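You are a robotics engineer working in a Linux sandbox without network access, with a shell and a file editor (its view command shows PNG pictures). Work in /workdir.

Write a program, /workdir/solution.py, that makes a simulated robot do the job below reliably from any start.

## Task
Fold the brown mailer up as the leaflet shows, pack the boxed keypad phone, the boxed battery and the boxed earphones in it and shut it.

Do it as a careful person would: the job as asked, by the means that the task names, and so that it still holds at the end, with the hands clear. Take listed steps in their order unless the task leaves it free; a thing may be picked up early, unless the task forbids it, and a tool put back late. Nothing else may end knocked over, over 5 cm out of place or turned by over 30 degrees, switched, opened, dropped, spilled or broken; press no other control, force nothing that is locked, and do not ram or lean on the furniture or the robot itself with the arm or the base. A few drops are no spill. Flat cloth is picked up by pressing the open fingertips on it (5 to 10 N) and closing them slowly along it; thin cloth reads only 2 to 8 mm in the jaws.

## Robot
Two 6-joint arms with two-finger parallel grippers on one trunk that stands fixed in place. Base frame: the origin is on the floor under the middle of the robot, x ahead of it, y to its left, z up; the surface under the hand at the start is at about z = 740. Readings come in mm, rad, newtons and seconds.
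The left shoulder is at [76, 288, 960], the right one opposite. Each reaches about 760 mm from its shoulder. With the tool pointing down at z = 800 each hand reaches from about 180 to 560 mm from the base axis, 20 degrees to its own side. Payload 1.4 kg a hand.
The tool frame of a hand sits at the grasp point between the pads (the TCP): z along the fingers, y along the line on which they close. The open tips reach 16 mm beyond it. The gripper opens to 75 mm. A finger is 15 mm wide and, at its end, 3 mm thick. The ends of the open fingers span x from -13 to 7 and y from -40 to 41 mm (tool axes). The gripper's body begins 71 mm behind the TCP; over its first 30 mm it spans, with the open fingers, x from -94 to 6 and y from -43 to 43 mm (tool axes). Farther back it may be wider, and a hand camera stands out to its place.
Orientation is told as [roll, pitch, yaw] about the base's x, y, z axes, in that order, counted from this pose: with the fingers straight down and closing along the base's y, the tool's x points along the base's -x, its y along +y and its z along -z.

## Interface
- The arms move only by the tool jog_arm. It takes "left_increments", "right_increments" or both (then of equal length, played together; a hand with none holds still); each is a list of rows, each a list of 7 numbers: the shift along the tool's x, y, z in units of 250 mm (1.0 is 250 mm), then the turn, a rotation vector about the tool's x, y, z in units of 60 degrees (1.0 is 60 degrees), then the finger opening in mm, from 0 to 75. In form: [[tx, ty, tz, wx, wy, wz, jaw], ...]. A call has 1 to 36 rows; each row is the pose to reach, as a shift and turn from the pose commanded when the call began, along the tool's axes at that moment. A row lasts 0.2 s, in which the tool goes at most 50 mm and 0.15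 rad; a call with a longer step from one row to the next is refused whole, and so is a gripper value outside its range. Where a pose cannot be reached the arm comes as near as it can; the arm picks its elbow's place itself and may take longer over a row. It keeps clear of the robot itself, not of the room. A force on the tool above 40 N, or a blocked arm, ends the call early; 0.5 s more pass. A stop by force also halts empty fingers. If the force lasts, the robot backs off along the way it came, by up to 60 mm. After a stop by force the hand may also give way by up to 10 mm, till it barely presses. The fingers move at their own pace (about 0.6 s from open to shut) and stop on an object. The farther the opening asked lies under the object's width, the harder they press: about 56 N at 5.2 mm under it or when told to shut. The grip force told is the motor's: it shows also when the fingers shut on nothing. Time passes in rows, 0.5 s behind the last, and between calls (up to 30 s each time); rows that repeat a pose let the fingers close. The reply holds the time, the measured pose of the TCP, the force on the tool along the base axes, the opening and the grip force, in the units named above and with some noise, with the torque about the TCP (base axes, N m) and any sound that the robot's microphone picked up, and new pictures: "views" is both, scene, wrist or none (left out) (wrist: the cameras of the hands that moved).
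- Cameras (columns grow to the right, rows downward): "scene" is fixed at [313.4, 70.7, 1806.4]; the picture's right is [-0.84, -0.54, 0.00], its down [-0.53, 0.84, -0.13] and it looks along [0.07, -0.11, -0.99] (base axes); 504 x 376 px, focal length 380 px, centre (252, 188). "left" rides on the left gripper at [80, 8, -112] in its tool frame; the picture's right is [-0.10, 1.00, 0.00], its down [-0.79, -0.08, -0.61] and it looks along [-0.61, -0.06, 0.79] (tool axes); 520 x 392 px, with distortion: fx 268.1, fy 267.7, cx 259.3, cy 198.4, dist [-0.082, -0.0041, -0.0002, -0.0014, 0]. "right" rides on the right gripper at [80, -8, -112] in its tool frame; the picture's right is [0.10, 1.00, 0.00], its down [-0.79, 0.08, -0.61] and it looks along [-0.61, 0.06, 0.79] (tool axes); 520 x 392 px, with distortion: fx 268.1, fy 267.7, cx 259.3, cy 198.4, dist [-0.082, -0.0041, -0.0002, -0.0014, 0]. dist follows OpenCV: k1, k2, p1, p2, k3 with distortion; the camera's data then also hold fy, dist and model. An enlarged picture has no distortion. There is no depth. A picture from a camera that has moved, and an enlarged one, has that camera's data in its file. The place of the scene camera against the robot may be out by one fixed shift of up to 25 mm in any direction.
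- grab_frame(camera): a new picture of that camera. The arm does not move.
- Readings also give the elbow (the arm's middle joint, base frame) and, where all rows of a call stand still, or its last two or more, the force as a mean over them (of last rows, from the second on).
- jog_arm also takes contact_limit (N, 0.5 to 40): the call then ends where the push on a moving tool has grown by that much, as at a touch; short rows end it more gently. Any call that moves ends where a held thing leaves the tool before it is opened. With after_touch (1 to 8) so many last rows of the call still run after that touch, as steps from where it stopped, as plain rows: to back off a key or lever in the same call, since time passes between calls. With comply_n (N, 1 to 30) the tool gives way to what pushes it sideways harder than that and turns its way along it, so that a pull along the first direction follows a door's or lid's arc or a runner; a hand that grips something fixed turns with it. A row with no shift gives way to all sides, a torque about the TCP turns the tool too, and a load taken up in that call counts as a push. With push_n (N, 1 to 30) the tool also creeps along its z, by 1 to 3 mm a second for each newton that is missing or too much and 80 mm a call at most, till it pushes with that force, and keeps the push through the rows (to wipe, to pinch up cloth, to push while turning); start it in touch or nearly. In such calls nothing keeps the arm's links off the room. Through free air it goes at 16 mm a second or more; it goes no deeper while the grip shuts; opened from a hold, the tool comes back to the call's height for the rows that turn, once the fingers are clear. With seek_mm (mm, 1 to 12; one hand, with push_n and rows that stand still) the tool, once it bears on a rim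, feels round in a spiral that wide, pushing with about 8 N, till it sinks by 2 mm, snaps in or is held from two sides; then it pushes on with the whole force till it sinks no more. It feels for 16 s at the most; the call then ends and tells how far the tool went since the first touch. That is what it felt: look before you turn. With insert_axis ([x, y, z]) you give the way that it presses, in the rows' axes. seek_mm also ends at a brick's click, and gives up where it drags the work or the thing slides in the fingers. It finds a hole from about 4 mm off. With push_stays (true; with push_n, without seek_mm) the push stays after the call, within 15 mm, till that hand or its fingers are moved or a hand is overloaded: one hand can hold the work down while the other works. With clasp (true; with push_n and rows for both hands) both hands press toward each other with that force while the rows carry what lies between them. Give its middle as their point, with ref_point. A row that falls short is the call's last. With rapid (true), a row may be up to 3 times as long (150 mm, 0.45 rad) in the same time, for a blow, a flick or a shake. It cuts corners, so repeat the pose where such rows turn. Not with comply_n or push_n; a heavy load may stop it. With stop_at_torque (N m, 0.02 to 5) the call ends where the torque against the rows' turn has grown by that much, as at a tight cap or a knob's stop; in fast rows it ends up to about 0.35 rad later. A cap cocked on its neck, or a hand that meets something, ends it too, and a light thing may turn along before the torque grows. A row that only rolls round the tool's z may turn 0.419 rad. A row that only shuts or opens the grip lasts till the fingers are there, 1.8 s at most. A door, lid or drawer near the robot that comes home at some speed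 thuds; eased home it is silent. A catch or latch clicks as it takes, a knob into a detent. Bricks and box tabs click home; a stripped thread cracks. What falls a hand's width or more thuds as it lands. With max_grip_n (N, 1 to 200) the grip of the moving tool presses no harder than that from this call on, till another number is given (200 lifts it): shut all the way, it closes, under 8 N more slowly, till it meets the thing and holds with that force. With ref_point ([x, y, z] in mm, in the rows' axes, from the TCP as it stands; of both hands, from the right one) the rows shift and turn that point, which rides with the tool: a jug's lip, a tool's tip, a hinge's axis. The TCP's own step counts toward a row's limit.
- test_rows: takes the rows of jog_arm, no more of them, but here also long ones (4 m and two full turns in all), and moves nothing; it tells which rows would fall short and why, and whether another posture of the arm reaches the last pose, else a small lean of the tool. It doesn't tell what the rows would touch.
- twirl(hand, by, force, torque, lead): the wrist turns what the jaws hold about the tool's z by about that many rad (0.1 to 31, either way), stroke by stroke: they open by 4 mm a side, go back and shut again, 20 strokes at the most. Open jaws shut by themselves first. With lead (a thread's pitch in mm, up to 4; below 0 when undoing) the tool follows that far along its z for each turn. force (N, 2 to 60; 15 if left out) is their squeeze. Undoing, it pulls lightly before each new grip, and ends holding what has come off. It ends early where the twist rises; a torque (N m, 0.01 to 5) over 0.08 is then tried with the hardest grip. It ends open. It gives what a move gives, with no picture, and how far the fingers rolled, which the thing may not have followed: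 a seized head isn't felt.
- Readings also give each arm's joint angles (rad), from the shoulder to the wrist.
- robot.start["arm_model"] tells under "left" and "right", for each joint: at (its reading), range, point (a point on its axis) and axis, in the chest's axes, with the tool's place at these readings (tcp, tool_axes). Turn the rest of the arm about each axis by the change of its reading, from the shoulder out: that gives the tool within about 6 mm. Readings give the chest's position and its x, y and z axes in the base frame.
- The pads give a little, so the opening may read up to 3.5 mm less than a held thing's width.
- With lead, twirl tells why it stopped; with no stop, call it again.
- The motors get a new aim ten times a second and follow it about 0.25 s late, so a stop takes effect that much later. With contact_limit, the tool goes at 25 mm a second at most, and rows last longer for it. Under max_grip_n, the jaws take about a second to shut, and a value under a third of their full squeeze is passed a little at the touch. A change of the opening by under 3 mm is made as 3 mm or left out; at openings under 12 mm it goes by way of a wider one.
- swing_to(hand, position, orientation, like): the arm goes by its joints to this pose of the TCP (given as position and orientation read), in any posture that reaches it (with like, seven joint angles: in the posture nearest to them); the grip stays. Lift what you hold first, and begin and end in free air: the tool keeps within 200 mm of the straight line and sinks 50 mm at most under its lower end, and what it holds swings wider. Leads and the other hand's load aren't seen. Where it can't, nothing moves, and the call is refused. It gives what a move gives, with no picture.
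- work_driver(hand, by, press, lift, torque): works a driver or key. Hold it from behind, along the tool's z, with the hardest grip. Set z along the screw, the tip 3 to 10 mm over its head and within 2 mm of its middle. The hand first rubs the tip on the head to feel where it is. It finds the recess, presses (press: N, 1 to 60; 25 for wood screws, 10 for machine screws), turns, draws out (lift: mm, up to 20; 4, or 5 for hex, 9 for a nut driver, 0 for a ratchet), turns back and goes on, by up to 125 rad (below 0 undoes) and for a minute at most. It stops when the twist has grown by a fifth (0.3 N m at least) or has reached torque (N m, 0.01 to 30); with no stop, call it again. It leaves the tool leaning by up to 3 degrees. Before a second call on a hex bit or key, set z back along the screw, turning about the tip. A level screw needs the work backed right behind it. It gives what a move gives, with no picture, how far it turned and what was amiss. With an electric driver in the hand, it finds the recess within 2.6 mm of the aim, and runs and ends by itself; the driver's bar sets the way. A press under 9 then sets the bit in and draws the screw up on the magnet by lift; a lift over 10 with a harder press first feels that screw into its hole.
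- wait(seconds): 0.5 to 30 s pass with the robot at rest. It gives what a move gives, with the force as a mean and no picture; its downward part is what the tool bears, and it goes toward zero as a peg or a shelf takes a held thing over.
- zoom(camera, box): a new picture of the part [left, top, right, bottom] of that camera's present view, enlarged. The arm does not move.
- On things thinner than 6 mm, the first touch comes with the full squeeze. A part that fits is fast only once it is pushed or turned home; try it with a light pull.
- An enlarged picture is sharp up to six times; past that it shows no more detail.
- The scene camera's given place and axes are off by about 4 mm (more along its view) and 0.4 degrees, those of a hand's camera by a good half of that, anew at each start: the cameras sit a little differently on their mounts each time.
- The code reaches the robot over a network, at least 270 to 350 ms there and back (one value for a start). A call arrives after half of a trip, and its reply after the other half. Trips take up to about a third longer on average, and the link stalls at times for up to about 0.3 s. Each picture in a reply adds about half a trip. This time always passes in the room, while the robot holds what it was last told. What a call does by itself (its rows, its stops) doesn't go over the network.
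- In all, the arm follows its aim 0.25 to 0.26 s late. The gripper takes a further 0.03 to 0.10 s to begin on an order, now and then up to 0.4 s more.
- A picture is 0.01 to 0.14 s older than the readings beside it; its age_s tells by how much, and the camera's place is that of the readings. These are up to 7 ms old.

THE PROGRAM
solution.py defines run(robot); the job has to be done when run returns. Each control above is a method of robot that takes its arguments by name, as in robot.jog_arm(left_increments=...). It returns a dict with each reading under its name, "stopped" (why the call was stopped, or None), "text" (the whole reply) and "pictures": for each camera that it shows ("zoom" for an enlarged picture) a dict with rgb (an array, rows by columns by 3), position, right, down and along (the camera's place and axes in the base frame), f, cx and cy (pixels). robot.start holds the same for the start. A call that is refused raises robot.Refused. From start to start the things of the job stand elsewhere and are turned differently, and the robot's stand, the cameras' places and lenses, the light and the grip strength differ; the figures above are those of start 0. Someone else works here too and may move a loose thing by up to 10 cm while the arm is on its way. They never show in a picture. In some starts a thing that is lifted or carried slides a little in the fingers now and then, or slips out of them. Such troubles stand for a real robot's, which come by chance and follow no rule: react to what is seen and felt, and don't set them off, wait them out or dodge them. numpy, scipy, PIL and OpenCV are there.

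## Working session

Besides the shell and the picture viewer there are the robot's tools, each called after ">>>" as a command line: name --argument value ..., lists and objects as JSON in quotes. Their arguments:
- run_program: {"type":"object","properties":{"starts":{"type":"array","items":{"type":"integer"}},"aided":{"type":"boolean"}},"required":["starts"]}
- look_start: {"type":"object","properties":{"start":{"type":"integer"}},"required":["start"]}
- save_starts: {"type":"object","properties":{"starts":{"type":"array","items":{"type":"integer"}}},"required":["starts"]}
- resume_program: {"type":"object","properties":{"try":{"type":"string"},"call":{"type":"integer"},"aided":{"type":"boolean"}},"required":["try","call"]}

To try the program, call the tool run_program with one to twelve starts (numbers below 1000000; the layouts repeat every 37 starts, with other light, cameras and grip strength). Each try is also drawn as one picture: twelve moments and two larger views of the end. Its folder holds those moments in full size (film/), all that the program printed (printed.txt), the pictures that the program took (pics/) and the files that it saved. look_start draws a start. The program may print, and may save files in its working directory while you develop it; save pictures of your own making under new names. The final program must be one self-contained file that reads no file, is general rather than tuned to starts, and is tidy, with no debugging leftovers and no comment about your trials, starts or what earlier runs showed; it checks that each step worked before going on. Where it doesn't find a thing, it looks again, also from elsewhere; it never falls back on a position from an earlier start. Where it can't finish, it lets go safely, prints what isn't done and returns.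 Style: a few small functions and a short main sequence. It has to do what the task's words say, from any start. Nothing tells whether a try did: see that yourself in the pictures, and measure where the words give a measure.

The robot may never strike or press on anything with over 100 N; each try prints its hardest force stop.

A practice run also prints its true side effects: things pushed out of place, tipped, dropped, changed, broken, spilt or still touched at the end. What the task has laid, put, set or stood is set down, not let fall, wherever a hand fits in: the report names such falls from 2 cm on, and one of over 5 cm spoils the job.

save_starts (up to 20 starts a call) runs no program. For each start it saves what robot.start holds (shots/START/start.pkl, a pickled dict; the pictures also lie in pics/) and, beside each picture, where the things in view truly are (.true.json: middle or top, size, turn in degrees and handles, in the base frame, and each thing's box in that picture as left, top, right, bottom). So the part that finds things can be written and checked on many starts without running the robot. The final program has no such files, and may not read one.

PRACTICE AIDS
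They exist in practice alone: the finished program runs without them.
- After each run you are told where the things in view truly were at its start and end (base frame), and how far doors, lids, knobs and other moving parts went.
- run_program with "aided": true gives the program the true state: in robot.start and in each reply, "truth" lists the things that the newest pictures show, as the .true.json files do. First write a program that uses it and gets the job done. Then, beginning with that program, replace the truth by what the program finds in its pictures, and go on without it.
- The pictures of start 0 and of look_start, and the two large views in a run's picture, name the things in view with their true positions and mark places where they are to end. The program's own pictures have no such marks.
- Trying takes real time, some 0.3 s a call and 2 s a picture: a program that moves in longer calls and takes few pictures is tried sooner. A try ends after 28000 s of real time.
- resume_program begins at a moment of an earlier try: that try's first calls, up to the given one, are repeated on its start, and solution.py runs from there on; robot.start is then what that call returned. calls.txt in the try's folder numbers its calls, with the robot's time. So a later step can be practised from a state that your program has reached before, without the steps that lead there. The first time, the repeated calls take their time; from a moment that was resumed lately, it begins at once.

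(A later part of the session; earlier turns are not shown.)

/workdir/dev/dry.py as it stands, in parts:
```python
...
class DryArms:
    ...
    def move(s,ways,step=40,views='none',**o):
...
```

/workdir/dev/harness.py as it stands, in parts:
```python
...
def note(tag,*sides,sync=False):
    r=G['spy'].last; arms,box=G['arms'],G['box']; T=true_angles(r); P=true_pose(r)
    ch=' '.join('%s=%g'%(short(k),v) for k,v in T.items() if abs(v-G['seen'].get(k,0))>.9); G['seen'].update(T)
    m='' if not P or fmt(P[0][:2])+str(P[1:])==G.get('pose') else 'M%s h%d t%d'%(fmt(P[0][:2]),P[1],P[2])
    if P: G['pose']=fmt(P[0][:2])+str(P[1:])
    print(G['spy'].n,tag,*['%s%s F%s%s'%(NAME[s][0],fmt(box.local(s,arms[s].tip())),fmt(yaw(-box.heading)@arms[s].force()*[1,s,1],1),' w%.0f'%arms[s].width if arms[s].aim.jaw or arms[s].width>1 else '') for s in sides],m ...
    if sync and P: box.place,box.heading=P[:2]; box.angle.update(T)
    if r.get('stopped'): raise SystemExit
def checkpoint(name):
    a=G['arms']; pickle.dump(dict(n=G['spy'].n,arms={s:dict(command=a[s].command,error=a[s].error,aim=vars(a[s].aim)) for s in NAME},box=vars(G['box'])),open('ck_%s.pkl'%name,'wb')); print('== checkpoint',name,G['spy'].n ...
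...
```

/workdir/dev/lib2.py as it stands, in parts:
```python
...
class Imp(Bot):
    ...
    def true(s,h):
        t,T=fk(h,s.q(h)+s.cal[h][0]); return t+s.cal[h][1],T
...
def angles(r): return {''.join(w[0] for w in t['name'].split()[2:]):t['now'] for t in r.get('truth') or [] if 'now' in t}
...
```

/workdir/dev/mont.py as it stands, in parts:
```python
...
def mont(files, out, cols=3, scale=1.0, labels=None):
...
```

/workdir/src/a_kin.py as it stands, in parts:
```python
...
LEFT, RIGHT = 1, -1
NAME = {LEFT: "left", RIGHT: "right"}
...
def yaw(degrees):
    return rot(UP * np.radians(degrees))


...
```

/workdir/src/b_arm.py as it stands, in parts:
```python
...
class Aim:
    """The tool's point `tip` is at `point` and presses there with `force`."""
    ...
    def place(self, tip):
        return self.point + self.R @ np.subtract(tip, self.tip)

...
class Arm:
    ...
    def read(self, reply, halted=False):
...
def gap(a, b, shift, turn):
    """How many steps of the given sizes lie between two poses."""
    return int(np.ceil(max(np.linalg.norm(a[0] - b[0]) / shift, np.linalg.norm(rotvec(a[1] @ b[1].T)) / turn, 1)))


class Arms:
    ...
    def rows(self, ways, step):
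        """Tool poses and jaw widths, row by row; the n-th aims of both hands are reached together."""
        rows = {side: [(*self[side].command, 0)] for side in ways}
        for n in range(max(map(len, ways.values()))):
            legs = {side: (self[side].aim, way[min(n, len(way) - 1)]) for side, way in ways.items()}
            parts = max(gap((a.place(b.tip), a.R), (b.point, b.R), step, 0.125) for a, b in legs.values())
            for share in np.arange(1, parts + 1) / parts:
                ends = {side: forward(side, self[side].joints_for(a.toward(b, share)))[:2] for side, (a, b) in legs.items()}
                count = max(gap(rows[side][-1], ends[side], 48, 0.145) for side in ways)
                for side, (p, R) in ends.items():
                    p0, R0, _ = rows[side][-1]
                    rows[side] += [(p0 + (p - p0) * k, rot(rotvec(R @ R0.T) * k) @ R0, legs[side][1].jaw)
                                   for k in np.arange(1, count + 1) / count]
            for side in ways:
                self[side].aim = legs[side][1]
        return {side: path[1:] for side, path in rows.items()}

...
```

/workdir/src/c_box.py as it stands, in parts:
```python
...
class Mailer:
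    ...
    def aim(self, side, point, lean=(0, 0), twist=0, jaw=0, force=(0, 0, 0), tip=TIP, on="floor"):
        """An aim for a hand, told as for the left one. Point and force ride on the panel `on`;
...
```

```bash
cd /workdir; cat > dev/x1.py <<'EOF'


def park(arms, box, side):
    return Aim(np.array([250, 330.0*side, 900]), yaw(0)*[-1,1,-1], 0)

def hold(box, side, x, y, lean, twist, force, height=50):
    """Aims that set a shut hand down on the floor and press."""
    return [box.aim(side, (x, y, z), lean, twist, 0, f) for z, f in ((height, (0, 0, 0)), (5, (0, 0, 0)), (5, force))]

def scrape(arms, box, side, flap, x, edge, peak, on=None):
    def pad(angle, out=0, push=0, lift=0, z=0.5):
        box.angle[flap, side] = angle
        return box.aim(side, (x, edge + out, z), (0, -15), 0, 40, (0, -push, lift), (1, 20, 16), flap)
    arms.move({side: [pad(0, 6, z=40), pad(0, 6, z=8)]}, 25)
    arms.move({side: [pad(0, 6, 0, -1), pad(0, 6, 0, -3), pad(0, 6, 0, -3), pad(0, 3, 1, -2), pad(0, 1, 2, -2), pad(0, 0, 3, -2), pad(0, 0, 4, -2), pad(0, 0, 5, -2), pad(0, 0, 5.5, -1), pad(0, 0, 5.5)]}, 4); note('in', side)
    arms.move({side: [pad(a, 0, 5.5 - a / 40, 1) for a in (1, 5, 10, 20)]}, 2); note('up', side)
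    arms.move({side: [pad(a, 0, 5.5 - a / 40, 1) for a in (30, peak)]}, 2); note('up', side)
    arms.move({side: [pad(peak, 0, 1, 1), pad(peak - 5, 10), pad(peak / 2, 22)]}, 8); note('off', side)

def back_wall(arms, box):
    arms.move({RIGHT: hold(box, RIGHT, 45, 40, (5, -15), -90, (0, -2.5, -15))}, 25); note('hold', RIGHT)
    scrape(arms, box, LEFT, "back ear", 80, 149.5, 42)
    checkpoint('scraped')
    def finger(y, z, lean=(12, -53), twist=15, force=(0, 0, 0), r=46, **angles):
        for k, v in angles.items(): box.angle[{'wall': ('back', 0), 'ear': ('back ear', LEFT)}[k]] = v
        return box.aim(LEFT, (59 + r, y, z), lean, twist, 0, force, (4, 0, 16), "back")
    up = box.aim(RIGHT, (45, 40, 25), (5, -15), -90)
    arms.move({LEFT: [finger(175, 20, (0, -15), 0, ear=15), finger(175, 20), finger(165, 5)], RIGHT: [up] + hold(box, RIGHT, -12, 35, (35, -12), -90, (2.5, -1, -12), 25)}, 25); note('set', LEFT, RIGHT)
    arms.move({LEFT: [finger(140, 5), finger(125, 13, force=(0, -1, .5), ear=35), finger(110, 9, force=(0, -1.5, 0), ear=55), finger(99, 3, force=(0, -2, -1)), finger(97, 3, force=(0, -3, -1))]}, 6); note('root', LEFT)
    arms.move({LEFT: [finger(97, 1, force=(0, -3, 3), wall=a) for a in (2, 10, 25)]}, 4); note('25', LEFT)
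    arms.move({LEFT: [finger(94, -3, force=(0, -2, 3.3), wall=45), finger(88, -4, (8, -53), 8, (0, -1, 3.3), wall=65), finger(80, -4, (-2, -52), -3, (0, 0, 3.3), wall=90)]}, 6, views='scene'); note('90', LEFT, RIGHT)
    arms.move({LEFT: [finger(72, -3, (-5, -48), -8, (0, 0, 3.3), wall=105), finger(70, -3, (-5, -40), -8, (0, 0, 3.3), wall=125)]}, 6); note('125', LEFT, RIGHT)
    arms.move({LEFT: [finger(70, -3, (-3, -30), 0, (0, 0, 4), wall=140), finger(70, -3, (0, -22), 0, (0, 0, 5), wall=160)]}, 6, views='scene'); note('160', LEFT, RIGHT)
    arms.move({LEFT: [finger(70, -3, (-3, -30), 0, (0, 0, 2), wall=140), finger(70, -3, (-5, -48), -8, (0, 0, 1), wall=110), finger(75, -8, (-3, -50), -5, wall=85), finger(165, -12, (-3, -50), -5)]}, 12, views='scene'); note('off', LEFT, RIGHT)

def main(arms, box):
    arms.move({s: [park(arms, box, s)] for s in NAME}, views='both'); note('park')
    back_wall(arms, box)
    checkpoint('back')
RESUME=None
EOF
./dry x1; ./mk x1
```

```text
scrape:14 l m0.02[0:far] dq0.00
scrape:15 l m0.08[5:far] dq0.10 l.tip-beL=-2@5
scrape:16 l m0.04[3:far] dq0.10 l.tip-beL=-3@2
scrape:17 l m-0.01[1:far] dq0.08 l.tip-beL=-2@0
scrape:18 l m-0.01[0:far] dq0.03 l.tip-beL=-2@0
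back_wall:28 l m-0.33[0:far] dq0.00
back_wall:29 l.tip-beL=-4@4 l.fing-beL=-4@4
back_wall:30 l.tip-beL=-3@2 l.fing-beL=-3@2
back_wall:31 l.tip-bac=-4@1 l.tip-beL=-4@1 l.fing-beL=-4@1 l.fing-wL=-31@1 l.body-wL=-45@1 l.fing-bac=-4@1
back_wall:32 r.body-lid=5@1 r.arm-tuc=-21@1
back_wall:33 r.body-lid=-45@1 r.motor-lid=-23@0 r.arm-lid=-24@0 r.motor-tuc=-38@0 r.arm-tuc=-31@0 r.fing-lid=-33@1 r.cam-lid=3@0 r.cam-tuc=-2@0 r.cam-wR=1@0 r.body-tuc=-1@1
back_wall:34 l m-0.21[3:far] dq0.03 r.fing-lid=-33@0 r.body-lid=-45@0 r.motor-lid=-23@0 r.arm-lid=-24@0 r.body-tuc=-1@0 r.motor-tuc=-38@0 r.arm-tuc=-31@0 r.cam-wR=1@0 r.cam-lid=3@0 r.cam-tuc=-2@0 l.fing-wL=1@2 l.body-wL=-2@2
rows 148 aims 48
```

```bash
cd /workdir; python - <<'EOF'
s=open('dev/x1.py').read()
s=s.replace("return box.aim(side, (x, edge + out, z), (0, -15), 0, 40, (0, -push, lift), (1, 20, 16), flap)","return box.aim(side, (x, edge + out, z), (fwd, -15), 0, 40, (0, -push, lift), (6 if fwd else 1, 20, 16), flap)").replace("peak, on=None):","peak, fwd=0):").replace('80, 149.5, 42)','78, 149.5, 42, 15)')
a=s.index("    up = box.aim(RIGHT"); b=s.index("def main")
s=s[:a]+'''    up = box.aim(RIGHT, (45, 40, 25), (5, -15), -90)
    H = lambda lean, f: box.aim(RIGHT, (-12, 25, 4), (lean, -8), -90, 0, f)
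    arms.move({LEFT: [finger(175, 20, (15, -30), 5, ear=15), finger(175, 20), finger(165, 5)], RIGHT: [up] + hold(box, RIGHT, -12, 25, (20, -8), -90, (0, -1.5, -14), 25)}, 25); note('set', LEFT, RIGHT)
    arms.move({LEFT: [finger(140, 5), finger(125, 13, force=(0, -1, .5), ear=35), finger(110, 9, force=(0, -1.5, 0), ear=55), finger(99, 3, force=(0, -2, -1)), finger(97, 3, force=(0, -3, -1))]}, 6); note('root', LEFT)
    arms.move({LEFT: [finger(97, 1, force=(0, -3, 3), wall=2), finger(97, 1, (13, -58), force=(0, -3, 3), wall=10), finger(96, 0, (15, -66), force=(0, -2.5, 3), wall=25)]}, 4); note('25', LEFT)
    arms.move({LEFT: [finger(94, -3, (12, -72), 10, (0, -2, 3.3), wall=45), finger(90, -4, (6, -73), 5, (0, -1, 3.3), wall=65), finger(82, -4, (-4, -68), -4, (0, 0, 3.3), wall=90)],
               RIGHT: [H(25, (1, -1, -13)), H(35, (2, -1, -11)), H(45, (2.5, 0, -8))]}, 6, views='scene'); note('90', LEFT, RIGHT)
    arms.move({LEFT: [finger(74, -3, (-5, -55), -6, (0, 0, 3.2), 50, wall=105), finger(70, -3, (-5, -40), -6, (0, 0, 3), 54, wall=125)], RIGHT: [H(54, (2.5, 0, -7))]}, 6); note('125', LEFT, RIGHT)
    arms.move({LEFT: [finger(70, -3, (-3, -30), 0, (0, 0, 3.5), 54, wall=140), finger(70, -3, (0, -22), 0, (0, 0, 5), 54, wall=160)]}, 6, views='scene'); note('160', LEFT, RIGHT)
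    arms.move({LEFT: [finger(70, -3, (-3, -30), 0, (0, 0, 2), 54, wall=140), finger(72, -3, (-5, -52), -6, (0, 0, 1), 50, wall=110), finger(80, -8, (-3, -62), -3, wall=85), finger(150, -10, (0, -65), 0)]}, 12, views='scene'); note('off', LEFT, RIGHT)

'''+s[b:]
open('dev/x1.py','w').write(s)
EOF
./dry x1 show=-13,-9,-5 scale=.7; ./mk x1
```

```text
scrape:15 l.tip-beL=-3@5
scrape:16 l.tip-beL=-3@0
scrape:17 l.tip-beL=-3@0
scrape:18 l.tip-beL=-3@0
back_wall:30 l.tip-beL=-4@4 l.fing-beL=-4@4
back_wall:31 l.tip-beL=-3@2 l.fing-beL=-3@2 l.body-table=3@2
back_wall:32 l m0.04[2:far] dq0.06 l.body-table=6@0 l.fing-beL=-1@1 l.fing-bac=-1@2 l.body-wL=3@2
back_wall:34 l m0.18[0:far] dq0.05 r.tip-flo=-2@0
back_wall:35 r.tip-flo=-2@0 r.body-lid=-47@1 r.body-tuc=-1@1 r.arm-tuc=-20@1 r.fing-lid=-28@1 r.motor-lid=-21@1 r.arm-lid=-20@1 r.motor-tuc=-21@1 r.cam-tuc=1@1
back_wall:36 l m-0.15[3:far] dq0.03 r.tip-flo=-2@0 r.fing-lid=-6@0 r.body-lid=-30@0 r.motor-lid=-12@0 r.arm-lid=-13@0 r.body-tuc=6@0 r.motor-tuc=-18@0 r.arm-tuc=-19@0 l.body-wL=0@2
rows 147 aims 48
```

View /workdir/dev/a.png

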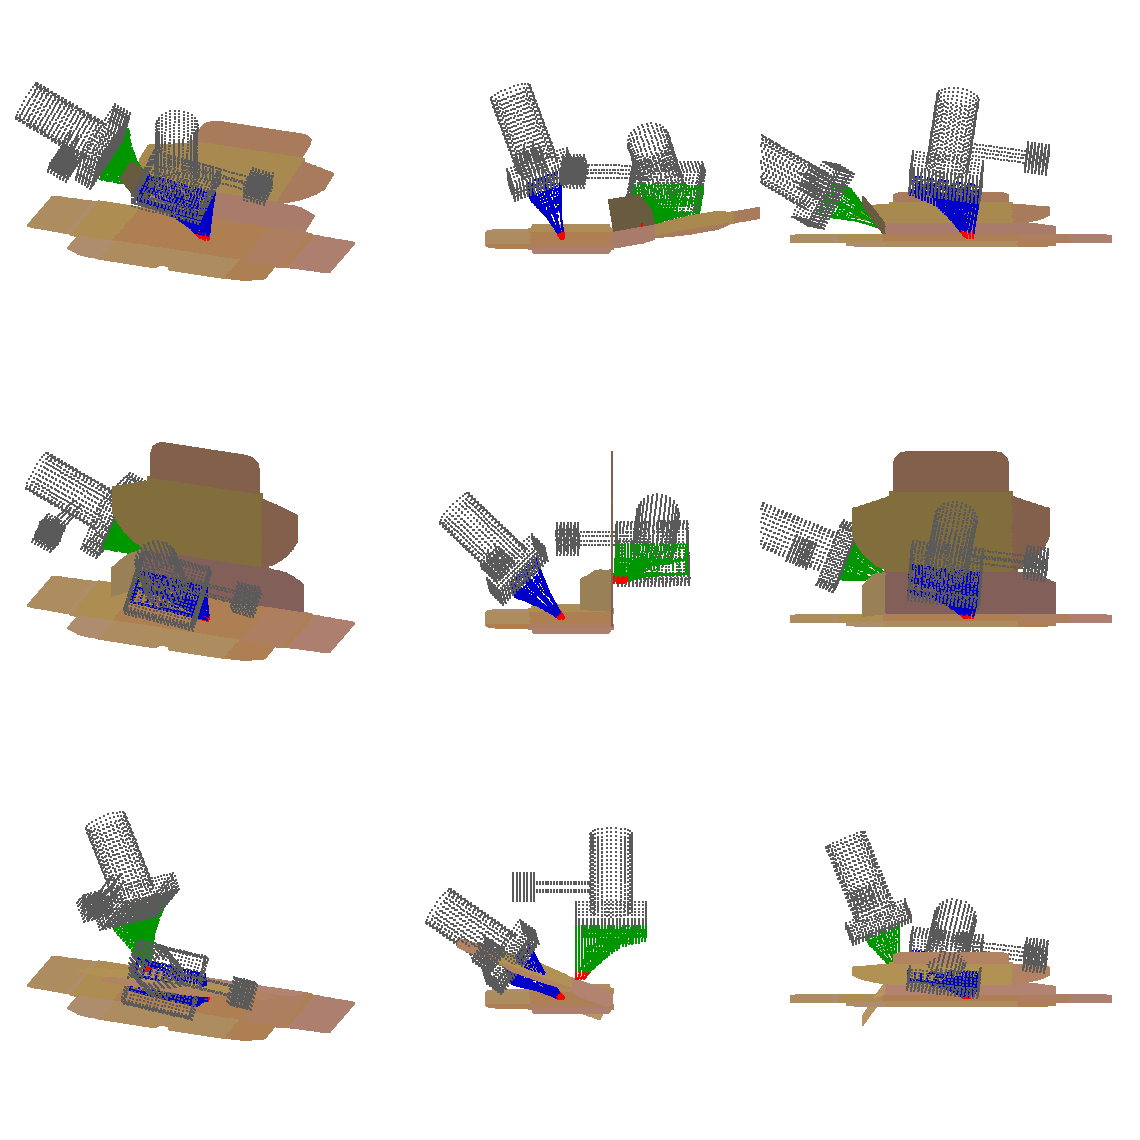

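>>> run_program --starts '[26]' --aided true

```text
start 26: the program ran to its end; ended at 7 s after 2 calls; force stops 1, the hardest at 40 N; side effects: none; picture: runs/020_start26/film.png
truly, at the start (base frame, mm): brown mailer middle [440.0, 18.0, 741.0], turned -94.0 degrees; boxed keypad phone middle [380.0, 378.0, 749.0], turned -12.0 degrees; brown mailer inside top [444.0, 18.0, 743.0], turned -94.0 degrees; boxed battery middle [430.0, -277.0, 748.0], turned -48.0 degrees; boxed earphones middle [615.0, -252.0, 748.0], turned -84.0 degrees; brown mailer left front ear middle [359.0, 145.0, 741.0], turned to -0.0 degrees (shut 90.0, open 0.0); brown mailer front wall middle [350.0, 24.0, 741.0], turned to 0.0 degrees (shut 90.0, open 0.0); brown mailer right front ear middle [343.0, -97.0, 741.0], turned to -0.0 degrees (shut 90.0, open 0.0); brown mailer left outer wall middle [449.0, 148.0, 741.0], turned to -0.0 degrees (shut 90.0, open 0.0); brown mailer left wall top middle [451.0, 183.0, 741.0], turned to 0.0 degrees (shut 90.0, open 0.0); brown mailer right wall top middle [429.0, -146.0, 741.0], turned to 0.0 degrees (shut 90.0, open 0.0); brown mailer left inner wall middle [454.0, 217.0, 741.0], turned to 0.0 degrees (shut 90.0, open 0.0); brown mailer right outer wall middle [432.0, -111.0, 741.0], turned to -0.0 degrees (shut 90.0, open 0.0); brown mailer right inner wall middle [427.0, -180.0, 741.0], turned to 0.0 degrees (shut 90.0, open 0.0); brown mailer left back ear middle [537.0, 133.0, 741.0], turned to 0.0 degrees (shut 90.0, open 0.0); brown mailer back wall middle [531.0, 12.0, 741.0], turned to -0.0 degrees (shut 90.0, open 0.0)
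truly, at the end (base frame, mm): brown mailer middle [440.0, 18.0, 741.0], turned -94.0 degrees; boxed keypad phone middle [380.0, 378.0, 749.0], turned -12.0 degrees; brown mailer inside top [444.0, 18.0, 743.0], turned -94.0 degrees; boxed battery middle [430.0, -277.0, 748.0], turned -48.0 degrees; boxed earphones middle [615.0, -252.0, 748.0], turned -84.0 degrees; brown mailer back wall middle [531.0, 12.0, 741.0], turned to 0.0 degrees (shut 90.0, open 0.0); brown mailer right back ear middle [521.0, -109.0, 742.0], turned to 0.0 degrees (shut 90.0, open 0.0); brown mailer right outer wall middle [431.0, -111.0, 742.0], turned to 0.0 degrees (shut 90.0, open 0.0); brown mailer right wall top middle [429.0, -146.0, 742.0], turned to -0.0 degrees (shut 90.0, open 0.0); brown mailer front wall middle [350.0, 24.0, 742.0], turned to 0.0 degrees (shut 90.0, open 0.0); brown mailer lid middle [619.0, 6.0, 741.0], turned to -0.0 degrees (shut 90.0, open 0.0); brown mailer right front ear middle [343.0, -97.0, 742.0], turned to 0.0 degrees (shut 90.0, open 0.0); brown mailer right lid wing middle [613.0, -104.0, 742.0], turned to 0.0 degrees (shut 90.0, open 0.0); brown mailer right inner wall middle [427.0, -180.0, 742.0], turned to -0.0 degrees (shut 90.0, open 0.0); brown mailer left back ear middle [537.0, 133.0, 742.0], turned to 0.0 degrees (shut 90.0, open 0.0); brown mailer left outer wall middle [449.0, 148.0, 742.0], turned to 0.0 degrees (shut 90.0, open 0.0)
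truly, parts that move: brown mailer left front ear turns from 90 (shut) to 0 (open) degrees: -0 at the start, -0 to -0 on the way, -0 at the end; brown mailer front wall turns from 90 (shut) to 0 (open) degrees: 0 at the start, 0 to 0 on the way, 0 at the end; brown mailer right front ear turns from 90 (shut) to 0 (open) degrees: -0 at the start, -0 to -0 on the way, 0 at the end; brown mailer left outer wall turns from 90 (shut) to 0 (open) degrees: -0 at the start, -0 to -0 on the way, 0 at the end; brown mailer left wall top turns from 90 (shut) to 0 (open) degrees: 0 at the start, 0 to 0 on the way, 0 at the end; brown mailer right wall top turns from 90 (shut) to 0 (open) degrees: 0 at the start, 0 to 0 on the way, -0 at the end; brown mailer left inner wall turns from 90 (shut) to 0 (open) degrees: 0 at the start, 0 to 0 on the way, 0 at the end; brown mailer right outer wall turns from 90 (shut) to 0 (open) degrees: -0 at the start, -0 to -0 on the way, 0 at the end
1 park M(440 18) h-4 t0 
  STOP 2 stopped in row 20 (right hand): the force on the tool passed its limit at 40 N (the readings are fro
2 hold r(44 42 5) F(0.0 -0.0 0.0) w10  
aborted
```

```bash
cd /workdir; python -c "
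import pickle
L=pickle.load(open('runs/020_start26/log.pkl','rb'));print(L[0]['right_grip_width'],L[0]['left_grip_width']);print(L[1]['text'][:1100])"
python - <<'EOF'
s=open('/workdir/src/b_arm.py').read()
s=s.replace("""            parts = max(gap((a.place(b.tip), a.R), (b.point, b.R), step, 0.125) for a, b in legs.values())
""","""            parts = max(max(gap((a.place(b.tip), a.R), (b.point, b.R), step, 0.125),
                            int(np.ceil(np.linalg.norm(np.subtract(a.force, b.force)) / 2.5))) for a, b in legs.values())
""")
open('/workdir/src/b_arm.py','w').write(s)
EOF
```

```text
0.0 0.0
time: 7.3
left_position: [252.6, 322.4, 916.7]
left_orientation: [-0.037, 0.075, 0.026]
left_force: [0.9, 0.3, 0.6]
left_wrist_torque: [0.02, 0.02, -0.01]
left_grip_width: 0.0
left_grip_force: 45.5
left_joint angles: [-0.119, -0.021, 0.0, 2.117, 1.124, 1.541, -0.093]
left_elbow: [74.1, 301.9, 1223.8]
right_position: [478.2, -23.4, 764.6]
right_orientation: [-0.094, -0.309, 1.506]
right_force: [2.3, 2.0, -1.2]
right_wrist_torque: [-0.02, -0.01, -0.01]
right_grip_width: 9.9
right_grip_force: 0.1
right_joint angles: [0.59, 0.953, 0.0, 1.29, 0.632, 1.388, -0.876]
right_elbow: [255.1, -169.1, 1113.0]
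right joints allow a turn about the tool's z of: [2.967, -1.047]
chest position: [-0.0, -0.1, 960.0]
chest axes: [[1.0, 0.0, 0.0], [0.0, 1.0, 0.0], [0.0, 0.0, 1.0]]
stops so far: 1, the hardest at 40 N
stopped in row 20 (right hand): the force on the tool passed its limit at 40 N (the readings are from after the stop); the commanded pose is now the measured one
```

```bash
cd /workdir; sed -i 's/((height, (0, 0, 0)), (5, (0, 0, 0)), (5, force))/((height, (0, 0, 0)), (14, (0, 0, 0)), (5, np.multiply(force, 0.1)), (5, force))/' dev/x1.py; ./mk x1
```

```text
(no output)
```

>>> run_program --starts '[26]' --aided true

```text
start 26: the program ran to its end; ended at 31 s after 9 calls; force stops 1, the hardest at 40 N; side effects: none; picture: runs/021_start26/film.png
truly, at the start (base frame, mm): brown mailer middle [440.0, 18.0, 741.0], turned -94.0 degrees; boxed keypad phone middle [380.0, 378.0, 749.0], turned -12.0 degrees; brown mailer inside top [444.0, 18.0, 743.0], turned -94.0 degrees; boxed battery middle [430.0, -277.0, 748.0], turned -48.0 degrees; boxed earphones middle [615.0, -252.0, 748.0], turned -84.0 degrees; brown mailer left front ear middle [359.0, 145.0, 741.0], turned to -0.0 degrees (shut 90.0, open 0.0); brown mailer front wall middle [350.0, 24.0, 741.0], turned to 0.0 degrees (shut 90.0, open 0.0); brown mailer right front ear middle [343.0, -97.0, 741.0], turned to -0.0 degrees (shut 90.0, open 0.0); brown mailer left outer wall middle [449.0, 148.0, 741.0], turned to -0.0 degrees (shut 90.0, open 0.0); brown mailer left wall top middle [451.0, 183.0, 741.0], turned to 0.0 degrees (shut 90.0, open 0.0); brown mailer right wall top middle [429.0, -146.0, 741.0], turned to 0.0 degrees (shut 90.0, open 0.0); brown mailer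 left inner wall middle [454.0, 217.0, 741.0], turned to 0.0 degrees (shut 90.0, open 0.0); brown mailer right outer wall middle [432.0, -111.0, 741.0], turned to -0.0 degrees (shut 90.0, open 0.0); brown mailer right inner wall middle [427.0, -180.0, 741.0], turned to 0.0 degrees (shut 90.0, open 0.0); brown mailer left back ear middle [537.0, 133.0, 741.0], turned to 0.0 degrees (shut 90.0, open 0.0); brown mailer back wall middle [531.0, 12.0, 741.0], turned to -0.0 degrees (shut 90.0, open 0.0)
truly, at the end (base frame, mm): brown mailer middle [442.0, 17.0, 742.0], turned -94.0 degrees; boxed keypad phone middle [380.0, 378.0, 749.0], turned -12.0 degrees; brown mailer inside top [446.0, 17.0, 743.0], turned -94.0 degrees; boxed battery middle [430.0, -277.0, 748.0], turned -48.0 degrees; boxed earphones middle [615.0, -252.0, 748.0], turned -84.0 degrees; brown mailer left back ear middle [540.0, 131.0, 748.0], turned to 13.9 degrees (shut 90.0, open 0.0); brown mailer front wall middle [352.0, 24.0, 742.0], turned to 0.3 degrees (shut 90.0, open 0.0); brown mailer left wall top middle [455.0, 182.0, 742.0], turned to -0.0 degrees (shut 90.0, open 0.0); brown mailer left outer wall middle [452.0, 147.0, 742.0], turned to 0.0 degrees (shut 90.0, open 0.0); brown mailer left inner wall middle [458.0, 216.0, 742.0], turned to -0.0 degrees (shut 90.0, open 0.0); brown mailer left lid wing middle [630.0, 114.0, 742.0], turned to -0.0 degrees (shut 90.0, open 0.0); brown mailer right outer wall middle [432.0, -112.0, 741.0], turned to 0.0 degrees (shut 90.0, open 0.0); brown mailer back wall middle [533.0, 10.0, 742.0], turned to -0.0 degrees (shut 90.0, open 0.0); brown mailer right front ear middle [344.0, -97.0, 742.0], turned to 0.0 degrees (shut 90.0, open 0.0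); brown mailer right wall top middle [430.0, -147.0, 741.0], turned to -0.0 degrees (shut 90.0, open 0.0); brown mailer right back ear middle [522.0, -110.0, 741.0], turned to 0.0 degrees (shut 90.0, open 0.0)
truly, parts that move: brown mailer left front ear turns from 90 (shut) to 0 (open) degrees: -0 at the start, -0 to -0 on the way, -0 at the end; brown mailer front wall turns from 90 (shut) to 0 (open) degrees: 0 at the start, 0 to 0.3 on the way, 0.3 at the end; brown mailer right front ear turns from 90 (shut) to 0 (open) degrees: -0 at the start, -0 to -0 on the way, 0 at the end; brown mailer left outer wall turns from 90 (shut) to 0 (open) degrees: -0 at the start, -0 to -0 on the way, 0 at the end; brown mailer left wall top turns from 90 (shut) to 0 (open) degrees: 0 at the start, 0 to 0 on the way, -0 at the end; brown mailer right wall top turns from 90 (shut) to 0 (open) degrees: 0 at the start, 0 to 0 on the way, -0 at the end; brown mailer left inner wall turns from 90 (shut) to 0 (open) degrees: 0 at the start, 0 to 0 on the way, -0 at the end; brown mailer right outer wall turns from 90 (shut) to 0 (open) degrees: -0 at the start, -0 to -0 on the way, 0 at the end
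1 park M(440 18) h-4 t0 
2 hold r(40 41 -0) F(0.0 -2.2 -13.7)  
4 in l(77 147 2) F(0.1 -5.1 -0.4) w40  
5 up l(77 146 13) F(-0.7 -4.4 1.2) w40  beL=12.1
6 up l(76 139 30) F(-0.1 -4.0 -0.5) w40  beL=31.5
7 off l(78 166 29) F(0.2 -0.2 -0.2) w40  beL=10.5
== checkpoint scraped 7 t=24
8 set l(105 167 3) F(0.5 -0.4 0.1) r(-19 25 -0) F(0.5 -1.2 -13.3)  
  STOP 9 stopped in row 7 (left hand): the force on the tool passed its limit at 40 N (the readings are from 
9 root l(115 151 21) F(0.0 0.0 0.0) M(442 18) h-4 t0 beL=12.8
aborted
```

```bash
cd /workdir; python -c "
import pickle
L=pickle.load(open('runs/021_start26/log.pkl','rb'))
for r in L[2:]: print(r['n'],r['left_force'],r['left_wrist_torque'],r['left_joint angles'],r['left_grip_width'])
"; ls runs/021_start26/film; python -c "
import sys,glob,cv2;sys.path.insert(0,'dev');from mont import mont
F=sorted(glob.glob('runs/021_start26/film/*'));print(cv2.imread(F[0]).shape);mont(F[-4:],'dev/a.png',2,.8)"
```

```text
3 [-8.2, 2.0, 2.3] [0.02, -0.03, -0.02] [0.194, 1.031, 0.0, 1.141, 0.747, 1.321, 0.18] 40.0
4 [7.9, 4.1, -0.6] [0.23, 0.03, -0.03] [0.211, 1.038, 0.0, 1.164, 0.712, 1.316, 0.199] 40.3
5 [4.2, 3.7, -0.5] [0.1, 0.04, -0.06] [0.215, 1.023, 0.0, 1.148, 0.749, 1.321, 0.201] 40.3
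6 [-4.1, 5.3, 0.5] [0.13, -0.12, -0.01] [0.23, 1.012, 0.0, 1.096, 0.819, 1.335, 0.216] 40.3
7 [-3.9, 0.3, 0.3] [0.03, 0.01, 0.07] [0.178, 0.99, 0.0, 1.143, 0.791, 1.321, 0.166] 40.0
8 [5.3, 1.5, -1.3] [0.04, 0.0, 0.02] [-0.068, 1.553, 0.0, 0.443, 1.091, 0.602, 0.216] 0.0
9 [2.3, -0.1, -1.8] [-0.03, -0.01, 0.0] [-0.044, 1.421, 0.0, 0.663, 0.906, 0.585, 0.3] 0.0
00_0s.png
01_2s.png
02_2s.png
03_8s.png
04_8s.png
05_16s.png
06_16s.png
07_22s.png
08_22s.png
09_29s.png
10_29s.png
11_31s.png
(400, 640, 3)
```

View /workdir/dev/a.png

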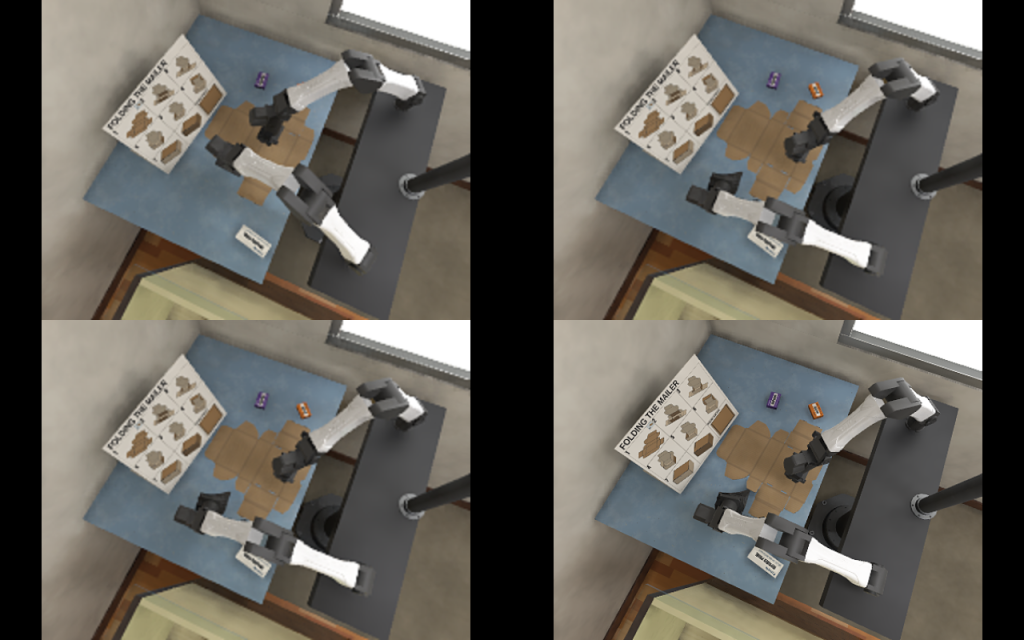

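```bash
cd /workdir; python -c "
import sys,glob,cv2;sys.path.insert(0,'dev');from mont import mont
ims=[]
for k in (26,3,8,12,19,23,63,777777): ims.append(cv2.imread(f'shots/{k}/pics/000_left.png'))
a=cv2.imread('runs/016_start26/pics/030_left.png');ims.append(a)
mont(ims,'dev/a.png',3,.8)"
```

```text
(no output)
```

View /workdir/dev/a.png

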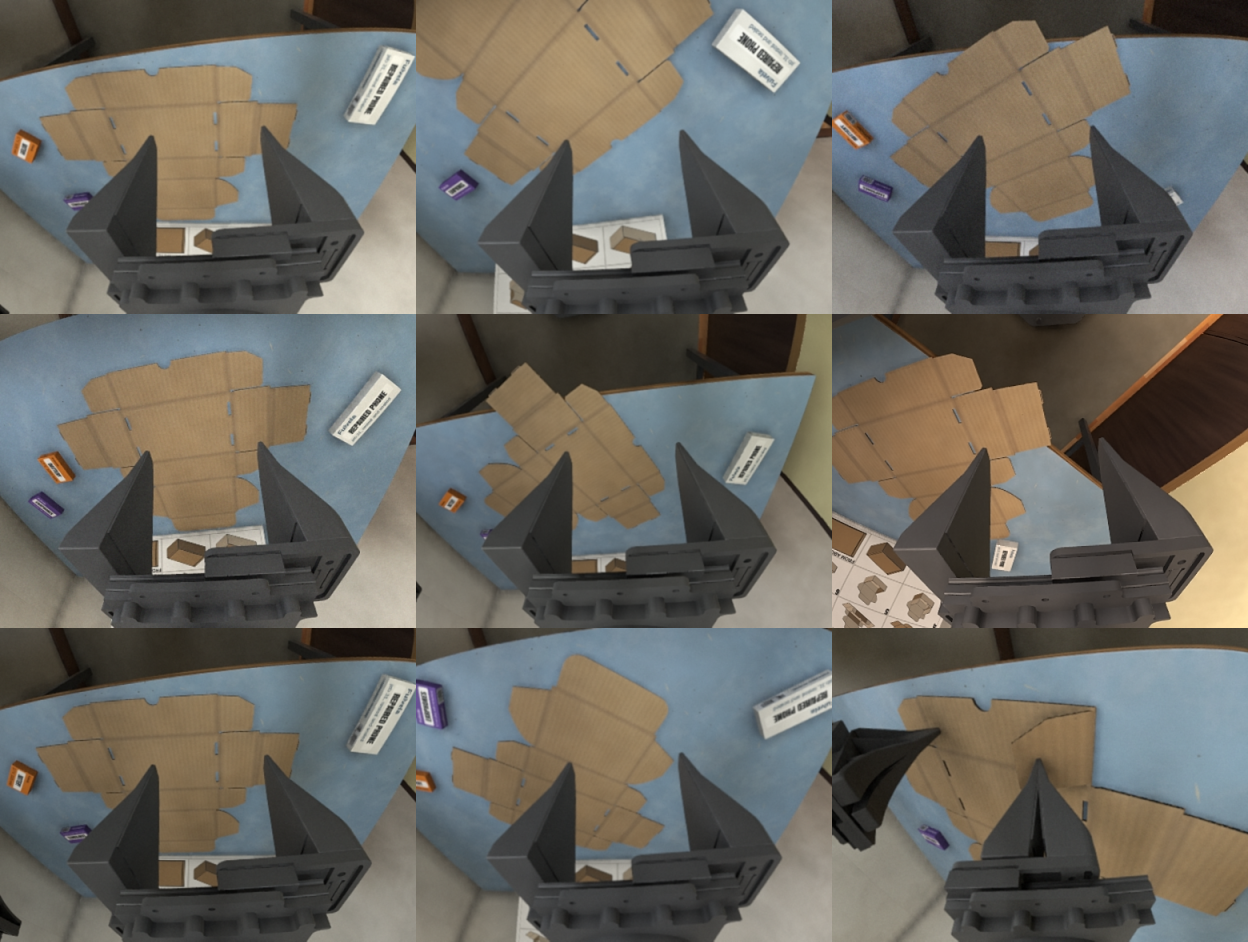

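```bash
cd /workdir; python - <<'EOF'
import json
o=[]
for k in range(37):
    m=[t for t in json.load(open(f'shots/{k}/pics/000_scene.true.json'))['things'] if t['name']=='brown mailer']
    if m: m=m[0]; o.append('%d:(%d,%d,%d)'%(k,*m['centre'][:2],(m['yaw']+270)%360-180))
print(' '.join(o))
EOF
cat > dev/x2.py <<'EOF'

def park(arms, box, side):
    return Aim(np.array([250, 330.0*side, 900]), yaw(0)*[-1,1,-1], 0)
BOTH=[((-80,170,110),(0,-15),0),((70,150,80),(15,-15),0),((80,140,70),(10,-55),10),((40,110,70),(0,-68),0),((-40,150,70),(0,-65),0),((-70,120,80),(25,-30),50),
 ((-60,130,150),(20,-10),20),((20,130,150),(0,-20),-45),((0,150,90),(0,-25),-90),((-30,130,70),(45,-10),-90),((40,120,80),(35,0),0),((-100,200,170),(0,0),0)]
ONE=[((0,30,90),(20,-10),-90),((0,0,140),(0,0),-90),((-20,10,100),(5,-5),0),((-50,20,70),(50,-10),-80),((0,20,110),(20,-20),40)]
def main(arms, box):
    box.place[:2]=400,0; box.heading=0
    for s in NAME:
        if hasattr(arms[s],'error'): arms[s].error[:]=0; arms[s].read(arms.reply,True)
    arms.move({s: [park(arms, box, s)] for s in NAME}, views='both'); note('park')
    for p,l,t in BOTH:
        arms.move({s:[box.aim(s,p,l,t)] for s in NAME},views='wrist')
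        if arms.reply['stopped']: return
    for s in NAME:
        arms.move({-s:[park(arms,box,-s)],s:[park(arms,box,s)]})
        for p,l,t in ONE:
            arms.move({s:[box.aim(s,p,l,t)]},views='wrist')
            if arms.reply['stopped']: return
    arms.move({s: [park(arms, box, s)] for s in NAME})
    if hasattr(arms,'robot'): arms.robot.zoom(camera='scene',box=[126,94,378,282])
RESUME=None
EOF
./dry x2; ./mk x2
```

```text
0:(556,-79,148) 1:(418,195,-78) 2:(453,75,-141) 3:(380,91,-144) 4:(405,55,-147) 5:(316,28,23) 6:(411,169,-67) 7:(325,61,3) 8:(425,-10,25) 9:(388,102,-146) 10:(437,-60,-9) 11:(457,37,-138) 12:(401,78,2) 13:(306,-64,20) 14:(466,16,30) 15:(433,-40,-145) 16:(372,76,22) 17:(415,-141,16) 18:(473,28,-29) 19:(501,51,-63) 20:(477,-56,99) 21:(498,89,-125) 22:(397,-42,136) 23:(359,-262,9) 24:(339,36,16) 25:(378,-311,-69) 26:(440,18,-4) 27:(437,-188,-92) 28:(398,51,71) 29:(315,12,17) 30:(409,-78,6) 31:(467,-4,-36) 32:(486,-10,117) 33:(399,69,44) 34:(245,31,-16) 35:(353,-22,-6) 36:(386,74,14)
main:13 l m-0.26[0:robot] dq0.00 r m-0.26[0:robot] dq0.00
main:13 l m-0.18[0:robot] dq0.00 r m-0.18[0:robot] dq0.00
main:13 l m-0.21[0:robot] dq0.00 r m-0.21[0:robot] dq0.00
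main:13 l m-0.16[0:robot] dq0.00 r m-0.16[0:robot] dq0.00
main:18 l m0.12[0:q4] dq0.00
main:18 l m0.15[0:q4] dq0.00
main:18 r m0.12[0:q4] dq0.00
main:18 r m0.15[0:q4] dq0.00
rows 226 aims 26
```

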